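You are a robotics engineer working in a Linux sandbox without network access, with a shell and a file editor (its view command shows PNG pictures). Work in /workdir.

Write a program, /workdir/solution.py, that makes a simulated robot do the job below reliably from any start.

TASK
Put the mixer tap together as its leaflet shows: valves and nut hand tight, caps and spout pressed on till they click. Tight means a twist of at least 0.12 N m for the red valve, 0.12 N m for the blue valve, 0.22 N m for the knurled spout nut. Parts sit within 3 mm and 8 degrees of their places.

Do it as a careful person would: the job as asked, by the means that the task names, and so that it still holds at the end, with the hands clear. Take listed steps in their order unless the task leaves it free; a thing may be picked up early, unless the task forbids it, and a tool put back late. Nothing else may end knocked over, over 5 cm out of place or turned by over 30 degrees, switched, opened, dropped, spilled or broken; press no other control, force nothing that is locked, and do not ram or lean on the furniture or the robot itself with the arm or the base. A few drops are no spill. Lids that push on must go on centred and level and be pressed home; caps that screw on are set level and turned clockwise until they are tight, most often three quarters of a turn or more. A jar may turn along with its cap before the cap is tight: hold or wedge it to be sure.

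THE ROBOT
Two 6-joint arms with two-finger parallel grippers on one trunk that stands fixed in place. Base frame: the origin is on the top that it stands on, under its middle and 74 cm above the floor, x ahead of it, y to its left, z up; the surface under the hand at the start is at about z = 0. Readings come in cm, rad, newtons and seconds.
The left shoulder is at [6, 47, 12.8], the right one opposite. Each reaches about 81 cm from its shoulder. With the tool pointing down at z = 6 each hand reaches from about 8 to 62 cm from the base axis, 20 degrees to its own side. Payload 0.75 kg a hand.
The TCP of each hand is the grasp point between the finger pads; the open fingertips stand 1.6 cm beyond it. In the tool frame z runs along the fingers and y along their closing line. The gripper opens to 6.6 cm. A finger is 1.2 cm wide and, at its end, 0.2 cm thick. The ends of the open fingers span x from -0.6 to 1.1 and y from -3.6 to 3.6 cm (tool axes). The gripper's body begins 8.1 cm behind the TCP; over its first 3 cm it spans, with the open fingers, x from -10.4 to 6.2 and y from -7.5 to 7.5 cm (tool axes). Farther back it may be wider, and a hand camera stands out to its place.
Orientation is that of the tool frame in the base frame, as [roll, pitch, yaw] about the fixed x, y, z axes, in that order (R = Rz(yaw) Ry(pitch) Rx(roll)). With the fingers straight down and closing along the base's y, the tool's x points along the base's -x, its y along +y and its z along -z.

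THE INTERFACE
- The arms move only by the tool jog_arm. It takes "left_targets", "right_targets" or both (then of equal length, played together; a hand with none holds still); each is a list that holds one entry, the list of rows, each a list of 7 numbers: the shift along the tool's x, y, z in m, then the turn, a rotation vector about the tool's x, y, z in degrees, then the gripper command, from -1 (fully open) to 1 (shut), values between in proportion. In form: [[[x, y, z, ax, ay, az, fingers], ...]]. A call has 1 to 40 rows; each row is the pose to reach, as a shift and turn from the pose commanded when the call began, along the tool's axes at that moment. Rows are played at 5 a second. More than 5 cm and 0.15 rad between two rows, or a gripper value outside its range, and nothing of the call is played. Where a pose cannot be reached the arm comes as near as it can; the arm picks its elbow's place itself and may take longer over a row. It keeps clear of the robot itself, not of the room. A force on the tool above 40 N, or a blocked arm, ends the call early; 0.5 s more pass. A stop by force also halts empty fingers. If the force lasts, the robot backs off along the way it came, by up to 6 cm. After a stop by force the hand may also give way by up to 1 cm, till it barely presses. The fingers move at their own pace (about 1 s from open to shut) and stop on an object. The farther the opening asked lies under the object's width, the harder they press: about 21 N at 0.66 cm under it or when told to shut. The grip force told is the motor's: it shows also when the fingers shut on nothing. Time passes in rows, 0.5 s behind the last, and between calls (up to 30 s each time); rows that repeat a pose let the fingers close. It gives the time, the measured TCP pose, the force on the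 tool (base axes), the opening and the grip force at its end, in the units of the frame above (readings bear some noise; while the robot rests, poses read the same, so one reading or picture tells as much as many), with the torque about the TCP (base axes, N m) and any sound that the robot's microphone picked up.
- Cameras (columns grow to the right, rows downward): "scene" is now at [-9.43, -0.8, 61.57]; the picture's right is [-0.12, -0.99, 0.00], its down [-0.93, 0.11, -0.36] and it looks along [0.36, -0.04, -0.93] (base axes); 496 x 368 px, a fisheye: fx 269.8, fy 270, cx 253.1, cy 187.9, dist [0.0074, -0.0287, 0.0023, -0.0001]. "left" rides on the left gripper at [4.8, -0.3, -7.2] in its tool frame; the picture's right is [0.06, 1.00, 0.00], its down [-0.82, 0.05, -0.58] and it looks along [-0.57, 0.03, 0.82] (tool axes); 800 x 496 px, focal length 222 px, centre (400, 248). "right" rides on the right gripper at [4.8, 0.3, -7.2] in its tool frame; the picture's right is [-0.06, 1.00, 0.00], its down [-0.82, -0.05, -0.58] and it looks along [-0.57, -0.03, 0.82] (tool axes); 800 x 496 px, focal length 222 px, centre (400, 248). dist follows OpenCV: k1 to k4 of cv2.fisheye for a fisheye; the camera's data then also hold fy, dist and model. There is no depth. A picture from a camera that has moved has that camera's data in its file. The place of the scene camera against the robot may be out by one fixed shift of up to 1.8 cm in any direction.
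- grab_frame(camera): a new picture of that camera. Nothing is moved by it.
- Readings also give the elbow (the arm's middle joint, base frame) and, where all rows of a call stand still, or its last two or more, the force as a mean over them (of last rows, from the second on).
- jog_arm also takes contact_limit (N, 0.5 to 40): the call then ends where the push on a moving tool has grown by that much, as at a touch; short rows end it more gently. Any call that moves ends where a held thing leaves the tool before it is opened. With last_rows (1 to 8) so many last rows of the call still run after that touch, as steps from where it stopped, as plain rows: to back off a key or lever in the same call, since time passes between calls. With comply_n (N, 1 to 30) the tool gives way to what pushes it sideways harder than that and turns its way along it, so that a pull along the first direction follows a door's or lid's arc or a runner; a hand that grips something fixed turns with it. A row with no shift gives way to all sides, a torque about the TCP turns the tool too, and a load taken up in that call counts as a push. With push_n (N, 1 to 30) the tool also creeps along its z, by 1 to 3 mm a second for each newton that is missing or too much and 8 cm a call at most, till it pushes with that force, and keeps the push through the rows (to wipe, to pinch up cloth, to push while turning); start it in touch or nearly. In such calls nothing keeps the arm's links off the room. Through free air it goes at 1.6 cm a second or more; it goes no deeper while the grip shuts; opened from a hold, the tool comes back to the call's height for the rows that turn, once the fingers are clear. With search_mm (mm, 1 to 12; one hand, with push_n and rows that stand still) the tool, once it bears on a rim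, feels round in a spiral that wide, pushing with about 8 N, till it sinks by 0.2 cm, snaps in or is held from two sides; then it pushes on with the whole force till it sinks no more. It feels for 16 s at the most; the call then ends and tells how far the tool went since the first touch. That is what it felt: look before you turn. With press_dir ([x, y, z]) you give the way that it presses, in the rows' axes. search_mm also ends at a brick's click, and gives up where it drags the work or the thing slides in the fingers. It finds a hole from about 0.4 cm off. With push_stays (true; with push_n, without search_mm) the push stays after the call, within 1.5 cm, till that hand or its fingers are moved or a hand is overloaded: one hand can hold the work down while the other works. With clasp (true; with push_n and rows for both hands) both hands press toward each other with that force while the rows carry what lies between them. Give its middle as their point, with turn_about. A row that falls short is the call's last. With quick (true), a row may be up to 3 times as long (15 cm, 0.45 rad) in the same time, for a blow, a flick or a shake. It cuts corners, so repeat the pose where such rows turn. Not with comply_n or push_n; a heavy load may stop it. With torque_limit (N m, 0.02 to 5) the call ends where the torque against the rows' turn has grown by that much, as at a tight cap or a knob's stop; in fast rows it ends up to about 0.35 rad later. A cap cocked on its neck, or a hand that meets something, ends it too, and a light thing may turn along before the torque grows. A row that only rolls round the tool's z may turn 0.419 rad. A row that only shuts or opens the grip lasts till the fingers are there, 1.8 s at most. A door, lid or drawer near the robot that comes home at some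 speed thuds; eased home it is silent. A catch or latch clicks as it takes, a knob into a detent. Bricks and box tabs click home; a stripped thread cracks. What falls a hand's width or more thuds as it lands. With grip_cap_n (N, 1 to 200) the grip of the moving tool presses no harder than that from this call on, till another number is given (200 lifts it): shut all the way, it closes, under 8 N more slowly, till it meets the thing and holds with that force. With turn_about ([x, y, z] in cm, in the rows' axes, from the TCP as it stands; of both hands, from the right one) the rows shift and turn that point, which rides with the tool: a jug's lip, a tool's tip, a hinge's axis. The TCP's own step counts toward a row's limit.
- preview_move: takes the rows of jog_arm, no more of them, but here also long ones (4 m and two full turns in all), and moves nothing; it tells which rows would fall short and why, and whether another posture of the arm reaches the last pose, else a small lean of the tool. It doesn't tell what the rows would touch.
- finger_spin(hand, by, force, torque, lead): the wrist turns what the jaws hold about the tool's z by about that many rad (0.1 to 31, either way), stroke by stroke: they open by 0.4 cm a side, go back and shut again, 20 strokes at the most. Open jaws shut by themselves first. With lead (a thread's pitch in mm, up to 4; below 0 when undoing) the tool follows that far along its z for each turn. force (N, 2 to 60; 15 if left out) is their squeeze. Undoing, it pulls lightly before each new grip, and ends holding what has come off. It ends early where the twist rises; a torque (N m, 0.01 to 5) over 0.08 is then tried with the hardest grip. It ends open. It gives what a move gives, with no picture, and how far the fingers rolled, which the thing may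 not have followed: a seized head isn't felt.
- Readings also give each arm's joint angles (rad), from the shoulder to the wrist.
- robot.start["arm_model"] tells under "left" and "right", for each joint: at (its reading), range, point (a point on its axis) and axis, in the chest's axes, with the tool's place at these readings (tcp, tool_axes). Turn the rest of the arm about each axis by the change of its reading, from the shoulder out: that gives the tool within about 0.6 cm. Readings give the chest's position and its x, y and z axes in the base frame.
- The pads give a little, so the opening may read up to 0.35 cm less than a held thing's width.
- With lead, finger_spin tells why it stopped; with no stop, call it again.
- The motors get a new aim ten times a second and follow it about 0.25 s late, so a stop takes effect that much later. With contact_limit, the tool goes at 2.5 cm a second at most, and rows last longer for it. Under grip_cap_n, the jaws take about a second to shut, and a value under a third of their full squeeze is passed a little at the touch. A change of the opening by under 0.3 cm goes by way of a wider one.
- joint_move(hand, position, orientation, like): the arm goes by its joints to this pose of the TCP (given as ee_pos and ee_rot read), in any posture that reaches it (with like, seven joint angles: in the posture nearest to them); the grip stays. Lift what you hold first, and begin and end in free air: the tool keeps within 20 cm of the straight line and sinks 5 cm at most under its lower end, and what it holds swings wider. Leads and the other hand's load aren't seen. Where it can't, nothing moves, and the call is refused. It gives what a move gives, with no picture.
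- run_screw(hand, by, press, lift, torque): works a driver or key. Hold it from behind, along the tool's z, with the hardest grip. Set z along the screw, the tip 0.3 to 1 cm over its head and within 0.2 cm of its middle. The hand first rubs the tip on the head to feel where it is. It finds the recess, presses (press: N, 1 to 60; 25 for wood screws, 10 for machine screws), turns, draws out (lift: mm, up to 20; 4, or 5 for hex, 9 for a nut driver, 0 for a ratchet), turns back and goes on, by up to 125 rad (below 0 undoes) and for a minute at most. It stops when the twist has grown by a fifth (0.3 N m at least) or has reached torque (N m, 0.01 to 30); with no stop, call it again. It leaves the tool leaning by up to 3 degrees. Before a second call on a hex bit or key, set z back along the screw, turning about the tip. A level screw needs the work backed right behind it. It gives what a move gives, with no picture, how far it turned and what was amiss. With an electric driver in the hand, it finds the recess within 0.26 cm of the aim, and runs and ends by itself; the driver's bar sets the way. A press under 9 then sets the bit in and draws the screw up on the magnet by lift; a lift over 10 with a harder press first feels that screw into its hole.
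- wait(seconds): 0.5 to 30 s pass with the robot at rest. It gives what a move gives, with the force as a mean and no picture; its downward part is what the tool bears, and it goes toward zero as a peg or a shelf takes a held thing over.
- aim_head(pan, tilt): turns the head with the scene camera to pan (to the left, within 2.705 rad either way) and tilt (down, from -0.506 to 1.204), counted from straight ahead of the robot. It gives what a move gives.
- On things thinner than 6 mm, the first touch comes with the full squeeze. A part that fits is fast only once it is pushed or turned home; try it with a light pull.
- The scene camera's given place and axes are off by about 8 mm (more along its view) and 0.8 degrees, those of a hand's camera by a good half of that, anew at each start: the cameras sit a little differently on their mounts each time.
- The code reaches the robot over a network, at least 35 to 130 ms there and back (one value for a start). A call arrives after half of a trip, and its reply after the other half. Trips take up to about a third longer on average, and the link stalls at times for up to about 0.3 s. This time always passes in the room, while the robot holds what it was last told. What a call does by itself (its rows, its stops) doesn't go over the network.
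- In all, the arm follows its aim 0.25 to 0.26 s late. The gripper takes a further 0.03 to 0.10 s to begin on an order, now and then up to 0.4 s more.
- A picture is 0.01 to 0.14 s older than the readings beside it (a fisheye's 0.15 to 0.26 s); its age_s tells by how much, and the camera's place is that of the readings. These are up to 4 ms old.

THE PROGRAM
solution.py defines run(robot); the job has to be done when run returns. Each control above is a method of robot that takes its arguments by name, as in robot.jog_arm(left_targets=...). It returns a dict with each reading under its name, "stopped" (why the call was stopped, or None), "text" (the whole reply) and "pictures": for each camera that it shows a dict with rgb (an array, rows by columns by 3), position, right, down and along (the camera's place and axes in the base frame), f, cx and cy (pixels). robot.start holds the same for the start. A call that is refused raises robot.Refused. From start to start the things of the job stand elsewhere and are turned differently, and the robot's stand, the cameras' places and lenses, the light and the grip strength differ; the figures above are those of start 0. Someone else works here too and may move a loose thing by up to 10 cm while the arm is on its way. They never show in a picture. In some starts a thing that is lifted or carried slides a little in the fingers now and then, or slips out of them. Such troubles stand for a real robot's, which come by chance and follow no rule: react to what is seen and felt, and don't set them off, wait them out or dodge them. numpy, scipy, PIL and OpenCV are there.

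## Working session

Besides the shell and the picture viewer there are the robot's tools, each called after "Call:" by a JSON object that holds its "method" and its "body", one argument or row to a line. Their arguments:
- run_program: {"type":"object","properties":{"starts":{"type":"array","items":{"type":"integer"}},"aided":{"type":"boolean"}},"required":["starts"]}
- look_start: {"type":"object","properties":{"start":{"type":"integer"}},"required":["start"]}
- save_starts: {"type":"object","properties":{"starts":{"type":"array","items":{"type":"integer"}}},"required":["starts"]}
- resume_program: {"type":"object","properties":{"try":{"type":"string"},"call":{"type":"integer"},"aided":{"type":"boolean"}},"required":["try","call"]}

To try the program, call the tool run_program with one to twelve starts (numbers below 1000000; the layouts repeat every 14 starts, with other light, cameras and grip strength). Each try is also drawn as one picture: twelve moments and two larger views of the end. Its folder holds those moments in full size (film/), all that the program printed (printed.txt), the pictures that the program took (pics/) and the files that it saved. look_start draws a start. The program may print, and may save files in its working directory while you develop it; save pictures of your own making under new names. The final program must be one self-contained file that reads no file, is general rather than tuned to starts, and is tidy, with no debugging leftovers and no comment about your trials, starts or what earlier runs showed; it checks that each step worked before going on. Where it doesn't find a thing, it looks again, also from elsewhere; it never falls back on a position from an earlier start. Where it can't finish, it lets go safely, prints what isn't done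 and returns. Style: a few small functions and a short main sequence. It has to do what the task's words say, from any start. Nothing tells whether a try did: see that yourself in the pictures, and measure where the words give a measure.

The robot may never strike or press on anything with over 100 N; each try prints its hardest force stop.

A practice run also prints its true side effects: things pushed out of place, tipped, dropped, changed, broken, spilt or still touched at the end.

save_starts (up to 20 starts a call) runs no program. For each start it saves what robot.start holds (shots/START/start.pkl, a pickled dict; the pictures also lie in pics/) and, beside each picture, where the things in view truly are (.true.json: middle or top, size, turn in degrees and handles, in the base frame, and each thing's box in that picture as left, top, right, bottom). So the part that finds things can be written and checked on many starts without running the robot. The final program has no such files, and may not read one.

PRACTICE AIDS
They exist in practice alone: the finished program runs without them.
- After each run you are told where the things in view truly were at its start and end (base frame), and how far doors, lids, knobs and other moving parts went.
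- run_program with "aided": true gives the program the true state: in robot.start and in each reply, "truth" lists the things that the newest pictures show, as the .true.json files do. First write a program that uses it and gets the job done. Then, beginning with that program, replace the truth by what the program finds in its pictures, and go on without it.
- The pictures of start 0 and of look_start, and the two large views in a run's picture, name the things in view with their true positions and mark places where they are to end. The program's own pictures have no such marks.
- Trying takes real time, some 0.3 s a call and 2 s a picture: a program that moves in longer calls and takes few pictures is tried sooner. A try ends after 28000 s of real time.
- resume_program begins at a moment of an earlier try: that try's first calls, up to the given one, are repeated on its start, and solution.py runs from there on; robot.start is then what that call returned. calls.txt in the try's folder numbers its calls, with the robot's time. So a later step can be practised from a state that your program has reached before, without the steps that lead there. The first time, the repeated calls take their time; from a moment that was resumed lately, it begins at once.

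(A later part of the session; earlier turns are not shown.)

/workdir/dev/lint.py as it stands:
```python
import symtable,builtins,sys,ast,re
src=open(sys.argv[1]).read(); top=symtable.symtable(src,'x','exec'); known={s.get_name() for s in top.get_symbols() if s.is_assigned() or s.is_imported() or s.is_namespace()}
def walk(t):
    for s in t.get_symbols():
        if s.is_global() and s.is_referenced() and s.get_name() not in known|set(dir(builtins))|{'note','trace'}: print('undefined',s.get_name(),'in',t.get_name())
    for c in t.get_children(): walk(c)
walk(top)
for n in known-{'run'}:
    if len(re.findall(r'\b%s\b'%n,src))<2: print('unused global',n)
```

```bash
cd /workdir; ls; wc -l src/*.py; cat build.sh dev/final.sh
```

```text
build.sh
data
dev
pics
runs
shots
solution.py
src
start0
tmp
   75 src/10_geometry.py
  254 src/20_vision.py
  150 src/30_models.py
  194 src/40_arm.py
   83 src/50_calibration.py
  150 src/55_finding.py
  171 src/60_planning.py
  175 src/65_bench.py
  135 src/70_handling.py
  243 src/80_assembly.py
   64 src/90_main.py
 1694 total
#!/bin/bash
cd /workdir && cat src/*.py > dev/core.py && python -c "import sys; sys.path.insert(0,'dev'); import core" && wc -l dev/core.py
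python dev/lint.py dev/core.py
#!/bin/bash
# builds the self-contained program
cd /workdir && cat src/*.py | grep -vE '^\s+(note|trace)\(' > dev/final_solution.py && python -c "import ast;ast.parse(open('dev/final_solution.py').read())" && python dev/lint.py dev/final_solution.py && wc -l dev/final_solution.py && ! grep -nE '\b(note|trace)\(' dev/final_solution.py
```

```bash
cd /workdir; cat src/70_handling.py src/80_assembly.py src/90_main.py
```

```text
# ---------------------------------------------------------------- handling

def sight(bench, arm, part, hold):
    """Brings the open hand over a part that it is to hold so, and finds the part from two places on the way."""
    pictures, rise = [], rise_over(part, part.pose @ inv(hold))
    travel(bench, arm, lookout(part.pose @ inv(hold), rise + 1), opening=WIDEST)
    for within in 1.0, 0.3:
        pictures.append(arm.look())
        wobble = 0.004 if part.pose[2, 2] > 0.999 else 0.06
        starts = [(np.zeros(3), within)]
        if part.kind is SPOUT and not part.upright:
            starts += [(shift, 0.25) for shift in lattice(*[np.linspace(-1.2, 1.2, 5)] * 2, [0])]
        fit = max((locate(pictures, part.kind, frame(shift) @ part.pose, span, bench.solids(part), wobble) for shift, span in starts),
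                  key=lambda fit: fit.quality)
        note("located", fit.quality, (fit.pose - part.pose)[:3, 3])
        if fit.quality < 0.8 * part.kind.sure:
            if not part.fitted:
                bench.doubt(part)
            raise Trouble(f"the {part.kind.name} is not where it was")
        part.put(fit.pose)
        arm.settle(up(rise) @ part.pose @ inv(hold))
    if part.strayed and 180 in part.kind.tilts:
        other = locate(pictures, part.kind, part.kind.reversed(part.pose), 0.3, bench.solids(part), wobble)
        note("reversed", fit.quality, other.quality)
        if other.quality > 1.1 * fit.quality:
            part.put(other.pose)
            raise Trouble(f"the {part.kind.name} rests the other way round")


def close_on(arm, kind, tool):
    """Lowers the hand into the pose, shuts it and checks that it has the part. A ring is so flat that it takes a touch-down."""
    depth = 0.3 * (kind is RING)
    arm.grip(kind.opening)
    for _ in range(4):
        arm.settle(up(0.7) @ tool)
        stopped, miss = arm.settle(up(-depth) @ tool), (arm.pose - tool)[:3, 3]
        note("down", miss, arm.force)
        if stopped or arm.force[2] > 14 or (-0.25 - depth < miss[2] < 0.25 and abs(miss @ tool[:3, 0]) < 0.3):
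            break
    if stopped or miss[2] > 0.45:
        raise Trouble(f"the hand does not get down to the {kind.name}")
    arm.grip(0)
    note("width", arm.width)
    if not kind.width - 0.5 < arm.width < max(kind.width + 0.4, 3.2 * (kind in (RED_VALVE, BLUE_VALVE))):
        raise Trouble(f"the fingers missed the {kind.name}")


def pick(bench, leg, part):
    """Takes the part, and notes its pose in the tool's frame as the arm's hold; along some axes the fingers centre it."""
    arm, kind = leg.arm, part.kind
    sight(bench, arm, part, leg.hold)
    off_rail_end = 0.03 * (bench.fixtures[RACK].pose - part.pose)[:3, 3] * (1, 1, 0) * (kind is RING and 1 < part.pose[2, 3] < 2)
    close_on(arm, kind, frame(off_rail_end) @ part.pose @ inv(leg.hold))
    arm.part, arm.hold, arm.sounds = part, inv(arm.pose) @ part.pose, ""
    centred = {RING: [1, 2], HANDLE: [0, 1]}.get(kind, [1])
    arm.hold[centred, 3] = leg.hold[centred, 3]
    note("grip", arm.width, (arm.hold - leg.hold)[:3, 3])
    lift(arm, 3.2 if kind is SPOUT else 2)


def from_the_side(arm):
    """Whether the hand holds the spout with one finger inside its arch."""
    return arm.part is not None and arm.part.kind is SPOUT and abs(arm.hold[1, 1]) < 0.5


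def measure_hold(arm):
    """Corrects the hold by a picture of the held part, which it returns. It may have slid down, and the spout swivelled."""
    picture, kind, held, pivot = arm.look(), arm.part.kind, arm.pose @ arm.hold, arm.pose @ frame(PAD)
    guesses = [up(-slide) @ held for slide in (0, 0.5, 1.0, 1.5)]
    if kind is SPOUT:
        for slide in (-1, -0.5, 0, 0.5, 1) if from_the_side(arm) else [0]:
            guesses.extend(pivot @ about("y", np.linspace(-0.39, 0.39, 27)) @ inv(pivot) @ held @ up(slide))
    fit = max((Fit([picture], kind.solids, guess, (0.2, 0.06, 0.15, 0.01, 0.04, 0.01), (8, 6, 4, 3, 2, 2), pivot=pivot)
               for guess in guesses), key=lambda fit: fit.quality - 0.1 * np.sqrt(norm((fit.pose - held)[:3, 3])))
    trace(arm, kind, "hold", fit.quality, fit.count, untwist(inv(pivot) @ fit.pose @ inv(arm.pose @ arm.hold) @ pivot) * (1, 1, 1, 57, 57, 57))
    arm.hold = inv(arm.pose) @ fit.pose
    picture.hide(kind.solids, fit.pose)
    return picture


def let_go(arm, part, pose):
    part.put(pose)
    hooked, arm.part = from_the_side(arm) and part.upright, None
    arm.grip(WIDEST if part.kind is HANDLE else part.kind.opening)
    if hooked:
        arm.settle(frame(-3.5 * unit(arm.pose[:3, 2] * (1, 1, 0))) @ arm.pose)
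    lift(arm, rise_over(part, arm.pose) + 0.5)


def set_down(bench, arm, goal):
    part = arm.part
    travel(bench, arm, up(2) @ goal @ inv(arm.hold))
    measure_hold(arm)
    for height in 0.6, -0.15:
        arm.settle(up(height) @ goal @ inv(arm.hold))
    held = arm.pose @ arm.hold
    points = apply(held, part.kind.points)
    standing = frame((*(points.min(0) + points.max(0))[:2] / 2, 0)) @ about("z", heading(held))
    let_go(arm, part, standing if tilt_of(goal) < 0.8 else up(-points[:, 2].min()) @ held)


def put_back(bench, arm):
    """Puts the held part on an open place of the table; a spout that is held from above goes into its stand."""
    kind = arm.part.kind
    standing = kind is SPOUT and arm.hold[2, 2] < -0.7 and not from_the_side(arm)
    if standing:
        home = arm.part.pose if arm.part.pose[2, 2] > 0.999 else bench.spout_home()
        goals, costs, rise = home @ about("z", ALL_ROUND), 0.1 * abs(wrap(ALL_ROUND)), 4
    else:
        goals, costs, _, rise = onto_table(kind, free_spot(bench, arm.part), np.pi / 2 * (kind is SPOUT))(arm.hold)
    goal = goals[np.argmin(costs + awkwardness(arm, goals @ inv(arm.hold), kind.opening, rise, bench.obstacles(arm.part)))]
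    if not standing:
        return set_down(bench, arm, goal)
    for _ in range(3):
        travel(bench, arm, up(rise) @ goal @ inv(arm.hold))
        measure_hold(arm)
        if lower(arm, goal):
            break
    let_go(arm, arm.part, goal)


def shift_to_table(bench, part, shared=False, then=None):
    """Moves a part to an open place of the table: upright, or on its side, where a second move, by `then` if given, does better."""
    spot = free_spot(bench, part, shared)
    leg = Leg(np.inf, None, None, None) if then else best_leg(bench, part, onto_table(part.kind, spot))
    if leg.cost > 4 and part.kind.tilts and not part.upright:
        leg = min(leg, onto_side(bench, part, spot, then or onto_table(part.kind, spot)), key=lambda leg: leg.cost)
    note("to table", leg.cost, *((leg.arm.name, leg.goal[:3, 3], np.degrees(tilt_of(leg.goal))) if leg.arm else ()))
    if leg.cost > 150:
        bench.doubt(part)
        raise Trouble(f"no hand can get at the {part.kind.name}")
    pick(bench, leg, part)
    set_down(bench, leg.arm, leg.goal)


# ---------------------------------------------------------------- assembly

TRIES = [(0, 0), (0, 0), (0.1, 0), (-0.05, 0.09), (-0.05, -0.09), (-0.14, 0)]
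TIGHT = {RED_VALVE: 0.3, BLUE_VALVE: 0.3, NUT: 0.42}
THREAD, THREAD_TURN, STROKE = 0.5, 19.0, 4 * np.pi / 3
CLICKING = RED_CAP, BLUE_CAP, SPOUT
# The quality of fit that a part's empty place on the tap does not reach.
BEYOND_DOUBT = {SEAT: 0.45, LIMITER: 0.45, SHROUD: 0.39, RED_CAP: 0.41, BLUE_CAP: 0.41, HANDLE: 0.24, SPOUT: 0.25}


def tap_error(bench, picture, place):
    """How far the tap lies from where the arm's calibration has it, as this picture shows."""
    pivot = frame(place[:3, 3])
    fit = Fit([picture], bench.tap(), np.eye(4), (0.3, 0.3, 0.2, 0.005, 0.005, 0.005), (8, 5, 3, 2, 2), pivot=pivot)
    note("tap", fit.quality, fit.count, untwist(inv(pivot) @ fit.pose @ pivot)[:3])
    return fit.pose if fit.quality > 0.2 else np.eye(4)


def lower(arm, goal):
    """Lowers the held part onto its place by short steps, and tries beside where it catches; tells whether it went in."""
    kind, level, drifts = arm.part.kind, arm.part.kind.entry, [np.zeros(2)]

    def tool_at(height, aside=(0, 0)):
        return frame((*aside, height - kind.seat)) @ goal @ inv(arm.hold)

    def foot():
        return (arm.pose @ arm.hold - goal)[:3, 3] + (0, 0, kind.seat)

    if kind.clear > kind.entry:
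        arm.settle(tool_at(kind.clear + 1.2))
    for aside in TRIES:
        aside = aside - np.mean(drifts, 0)
        arm.hop(tool_at(level, aside), arm.hold[:3, 3])
        drifts.append(foot()[:2] - aside)
        trace(arm, kind, "hop", foot())
        while kind.inside < foot()[2] < level - 0.2:
            level = foot()[2]
            arm.settle(tool_at(max(level - 0.7, kind.inside - 0.5), foot()[:2] / 2))
            trace(arm, kind, "step", foot())
        if kind is PLATE and foot()[2] > kind.inside:
            arm.press(8, search_mm=3)
            trace(arm, kind, "search", foot())
        if kind in BUSHES and 6.0 < foot()[2] < kind.inside:
            arm.settle(tool_at(5.8, foot()[:2] / 2))
            trace(arm, kind, "deep", foot())
        if "snap" in arm.sounds or foot()[2] < kind.inside and (kind not in (RED_CAP, BLUE_CAP) or norm(foot()[:2]) < 0.15):
            return True
        level = min(max(foot()[2], kind.inside) + 0.1, kind.entry)
    return False


def click_home(arm):
    for force in 5, 8, 11:
        if "snap" not in arm.sounds:
            arm.press(force)
            trace(arm, arm.part.kind, "press", arm.sounds)
    return "snap" in arm.sounds


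def insert(bench, leg):
    """Puts the held part on its place, aiming by a picture of both."""
    arm, kind = leg.arm, leg.arm.part.kind
    rise = kind.clear - kind.seat + 1.8
    for _ in range(3):
        travel(bench, arm, lookout(leg.goal @ inv(arm.hold), rise))
        goal = tap_error(bench, measure_hold(arm), up(kind.entry - kind.seat) @ leg.goal) @ leg.goal
        tool = goal @ inv(arm.hold)
        if not arm.reaches(up(rise - 0.4) @ tool, slack=0.03) or tilt_of(inv(leg.hold) @ arm.hold) > (0.6 if kind is SPOUT else 0.2):
            break
        entered = lower(arm, goal)
        if entered and (kind not in CLICKING or click_home(arm)):
            return let_go(arm, arm.part, up(THREAD * (kind in TIGHT)) @ leg.goal)
        lift(arm, tool[2, 3] + rise - 0.3 - arm.pose[2, 3])
        if entered:
            break
    raise Trouble(f"the {kind.name} did not go in")


def bore_contrast(picture, part):
    """How much browner the middle of a port's bottom is than its edge, which a bush down there covers."""
    def brownness(radius):
        points, eye = apply(part.pose, circle(radius, part.kind.height)), picture.pose[:3, 3]
        at_lip = points + (eye - points) * (LIP - points[0, 2]) / (eye[2] - points[0, 2])
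        pixels = picture.project(points)
        colours = sample(picture.image, pixels) + 3.0
        in_view = (norm((at_lip - points.mean(0))[:, :2], axis=1) < 0.8) & (sample(picture.free, pixels) > 0)
        browns = np.log(colours[:, 0] / colours[:, 2])[in_view]
        return np.median(browns) if len(browns) > 5 else np.nan
    note("bore", brownness(0.15), brownness(0.62))
    return brownness(0.15) - brownness(0.62)


def hanging_poses(kind, pose, cocked):
    """Poses in which a part may hang over its place: at any height from there to where it enters, upright or cocked."""
    lowest = kind.entry - 0.6 if kind in BUSHES else pose[2, 3]
    heights = np.linspace(lowest, kind.entry, 2 if kind.entry - lowest < 1 else 3) - pose[2, 3]
    turns = [(0, 0, 0), (0, 0, np.pi / 4), *circle(0.35, sides=6)] if cocked else [(0, 0, 0)]
    return [up(height) @ pose @ frame((0, 0, kind.waist), turn) @ up(-kind.waist) for height in heights for turn in turns]


def inspection_views(leg, height):
    """Tool poses over the leg's goal, as upright as the reach allows, from which the camera sees it aslant and from overhead."""
    hand = leg.goal @ inv(leg.hold) @ about("y", np.pi)
    for lean in np.linspace(0, np.arcsin(hand[2, 0]), 4):
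        above = pointing((*leg.goal[:2, 3], height), heading(hand), lean)
        overhead = -(pointing((0, 0, 0), 0, lean) @ leg.arm.mount)[0, 3] - 12 * max(lean - 0.15, 0)
        views = [lookout(above, rise, aside) for rise, aside in ((0, -2.5), (0, overhead - 1.5), (1.5, overhead - 0.5), (1.5, -1))]
        if leg.arm.reaches(np.array(views)).all():
            break
    return [raised(leg.arm, view, 0) for view in views]


def inspect(bench, leg, kind, expected):
    """Looks, from several places, for a part that left the hand over the leg's goal; tells whether it is fitted.

    It takes less to believe in a part that is expected there. One that hangs over its place counts as loose.
    """
    arm, part, pictures = leg.arm, Part(kind, up(THREAD * (kind in TIGHT)) @ leg.goal), []
    views = inspection_views(leg, max(part.pose[2, 3] + kind.height, LIP + 0.8) + 3.3)
    for pair, cocked in (views[:2], False), (views[2:], True):
        for view in pair:
            arm.move(view) if pictures else travel(bench, arm, view, opening=WIDEST)
            pictures.append(arm.look())
            pictures[-1].pose = inv(tap_error(bench, pictures[-1], part.pose)) @ pictures[-1].pose
        fit = max((locate(pictures, kind, pose, 0.3, bench.tap(), 0.08 if cocked else 0.05)
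                   for pose in hanging_poses(kind, part.pose, cocked)), key=lambda fit: fit.quality)
        miss, certain = untwist(inv(part.pose) @ fit.pose), fit.quality > BEYOND_DOUBT.get(kind, 0.31)
        seen = certain or (expected and fit.quality > 0.2)
        trace(arm, kind, "seen", fit.quality, miss * (1, 1, 1, 57, 57, 57))
        askew = abs(wrap(miss[5], 2 * np.pi / len(kind.headings))) * kind.keyed
        if kind in BUSHES:
            part.fitted = any(bore_contrast(picture, part) > (0.2 if expected else 0.28) for picture in pictures[1:3])
        elif kind in CLICKING:
            part.fitted = seen and "snap" in arm.sounds and askew < 0.12
        else:
            part.fitted = seen and norm(miss[:2]) < 0.3 and abs(miss[2]) < 0.45 and norm(miss[3:5]) < 0.1 and askew < 0.1
        if part.fitted:
            break
    if part.fitted or certain:
        bench.parts.append(part if part.fitted else Part(kind, fit.pose))
    return part.fitted


def look_again(bench, leg, kind):
    """Looks for a part that got lost over its place: there, elsewhere, and if it is nowhere else, there again."""
    inspect(bench, leg, kind, expected=False)
    bench.search(kind)
    if kind in bench.missing():
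        inspect(bench, leg, kind, expected=True)


def roll(arm, angle, step, sink=0.0, **options):
    """Turns the hand about its own axis, clockwise for angles above zero; returns how far it went."""
    shares = np.linspace(0, 1, int(abs(angle) / step) + 2)[1:]
    before = arm.joints[5]
    for rows in np.array_split(shares, len(shares) // 38 + 1):
        done = abs(arm.joints[5] - before) / abs(angle) if rows[0] > shares[0] else 0
        if arm.jog(np.outer([*rows, rows[-1]] - np.float64(done), (0, 0, sink, 0, 0, angle)), **options)["stopped"]:
            break
    return abs(arm.joints[5] - before)


def tighten(arm, angle, torque):
    """Turns what the fingers hold by up to that angle, creeping once it resists; tells whether the torque was reached."""
    roll(arm, angle, 0.15, angle * THREAD / THREAD_TURN, torque_limit=torque / 2)
    for _ in range(5):
        if 0.1 < abs(arm.torque[2]) < torque:
            roll(arm, 0.05, 0.03)
    return abs(arm.torque[2]) >= torque


def screw(bench, part):
    """Turns a valve or the nut clockwise, stroke by stroke, until it holds against the twist asked for."""
    kind = part.kind
    holds = inv(pointing((0, 0, kind.grip + PAD[2]), kind.headings))
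    options = [(awkwardness(arm, part.pose @ inv(holds), kind.opening, 4, bench.obstacles(part))
                + 9 * abs(arm.joints_for(part.pose @ inv(holds))[:, 5] - arm.side * STROKE / 2), arm) for arm in bench.arms]
    costs, arm = min(options, key=lambda option: option[0].min())
    hold = holds[costs.argmin()]
    sight(bench, arm, part, hold)
    upright = frame((*part.pose[:2, 3], 0)) @ about("z", heading(part.pose))
    for _ in range(9):
        close_on(arm, kind, up(kind.seat + THREAD * max(1 - part.turned / THREAD_TURN, 0)) @ upright @ inv(hold))
        start, turned, tight = arm.joints[5], part.turned, False
        for _ in range(8):
            if not tight and abs(arm.joints[5] - start) < STROKE - 0.1:
                tight = tighten(arm, STROKE - abs(arm.joints[5] - start), TIGHT[kind])
                part.turned = turned + abs(arm.joints[5] - start)
                trace(arm, kind, "roll", part.turned, arm.torque[2], arm.width, (arm.pose @ hold - upright)[:3, 3])
        if tight:
            let_go(arm, part, frame((0, part.pose[1, 3], kind.seat)) @ about("z", heading(arm.pose @ hold)))
            if part.turned < 0.7 * THREAD_TURN:
                raise Trouble(f"the {kind.name} got tight too early")
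            return
        arm.grip(kind.opening)
        roll(arm, -abs(arm.joints[5] - start), 0.35)
    raise Trouble(f"the {kind.name} does not get tight")


def clear_plate(bench):
    """Moves away what stands on the loose cover plate or hangs over it."""
    plates = [hull for part in bench.parts if part.kind is PLATE for hull in part.hulls]
    for part in [part for part in bench.parts if part.kind not in (PLATE, SPOUT)]:
        points = apply(part.pose, part.kind.points)
        if (clearance(plates, points * (1, 1, 0), 0.0)[points[:, 2] > PLATE.height + 0.15] < 0.4).any():
            shift_to_table(bench, part)


def fetch(bench, kind, place):
    """Picks up a part for that place, by way of the table where one hand cannot do it all; one that hangs over it comes first."""
    bench.search(kind)
    if kind is PLATE:
        clear_plate(bench)
    loose = [part for part in bench.parts if part.kind is kind and not part.fitted]
    hanging = [part for part in loose if norm((part.pose - place)[:2, 3]) < 3]
    ways = onto_tap(kind, place)
    choices = [(best_leg(bench, part, ways), part) for part in hanging or loose]
    if not choices:
        raise Lost(f"the {kind.name} is not to be found")
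    leg, part = min(choices, key=lambda choice: (not choice[1].upright, choice[0].cost))
    note("LEG", leg.cost, leg.arm and leg.arm.name, part.pose[:3, 3], leg.arm and np.degrees(tilt_of(about("x", np.pi) @ leg.hold)))
    if kind is SPOUT and part.pose[2, 2] < 0.7 and leg.cost > 20:
        shift_to_table(bench, part, then=ways)
    for _ in range(3):
        if kind is not SPOUT and not part.upright:
            shift_to_table(bench, part)
    if kind is not SPOUT and best_leg(bench, part, ways).cost > 60:
        shift_to_table(bench, part, shared=True)
    leg = best_leg(bench, part, ways)
    if leg.cost > 150 or not (part.upright or kind is SPOUT):
        raise Trouble(f"no hand can bring the {kind.name} to the tap")
    pick(bench, leg, part)
    return leg


def put_on(bench, leg):
    part = leg.arm.part
    insert(bench, leg)
    bench.lose(part)
    if not inspect(bench, leg, part.kind, expected=True):
        raise Trouble(f"the {part.kind.name} does not sit on its place")



# ---------------------------------------------------------------- the job

STEPS = [(PLATE, MIDDLE), (SEAT, LEFT), (SEAT, RIGHT), (LIMITER, MIDDLE), (RING, LEFT), (RING, MIDDLE), (RING, RIGHT),
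         (RED_VALVE, LEFT), (BLUE_VALVE, RIGHT), (NUT, MIDDLE), (SHROUD, LEFT), (SHROUD, RIGHT), (HANDLE, LEFT), (HANDLE, RIGHT),
         (RED_CAP, LEFT), (BLUE_CAP, RIGHT), (SPOUT, MIDDLE)]


def recover(bench, arm):
    """Frees a hand after a mishap: what it still holds goes back on the table."""
    arm.failures.append(arm.pose)
    if arm.part and arm.width > 0.3 and not arm.dropped:
        try:
            put_back(bench, arm)
        except Trouble as trouble:
            print(f"Letting go: {trouble}.")
    if arm.part:
        bench.lose(arm.part)
        bench.last_seen = arm.pose[:3, 3]
    arm.part, arm.dropped = None, False
    arm.grip(arm.width + 1.2)
    arm.settle(raised(arm, arm.pose, min(arm.pose[2, 3] + 5, 16)))


def do_step(bench, kind, y):
    note("STEP", kind.name, y)
    place, leg, lost_there = frame((0, y, kind.seat)) @ about("z", np.pi * (kind is SPOUT)), None, None
    for _ in range(12):
        try:
            if lost_there and kind in bench.missing():
                look_again(bench, lost_there, kind)
            if not bench.fitted(kind, y):
                leg = fetch(bench, kind, place)
                put_on(bench, leg)
            if kind in TIGHT:
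                screw(bench, bench.fitted(kind, y))
            return
        except Lost:
            raise
        except Trouble as trouble:
            print(f"Trying again: {trouble}.")
            note("TROUBLE", trouble)
            for arm in bench.busy_arms():
                recover(bench, arm)
            if norm((bench.last_seen - place[:3, 3])[:2]) < 4:
                lost_there = leg
    raise Trouble(f"the {kind.name} could not be fitted")


def run(robot):
    bench, steps = Bench(robot), list(STEPS)
    try:
        bench.set_up()
        while steps:
            do_step(bench, *steps[0])
            steps.pop(0)
        for arm in bench.arms:
            park(bench, arm)
        print("The tap is put together.")
    except (Trouble, robot.Refused) as trouble:
        for arm in bench.busy_arms():
            recover(bench, arm)
        print(f"Stopped: {trouble}. Not done: {', '.join(kind.name for kind, _ in steps) or 'parking the arms'}.")
```

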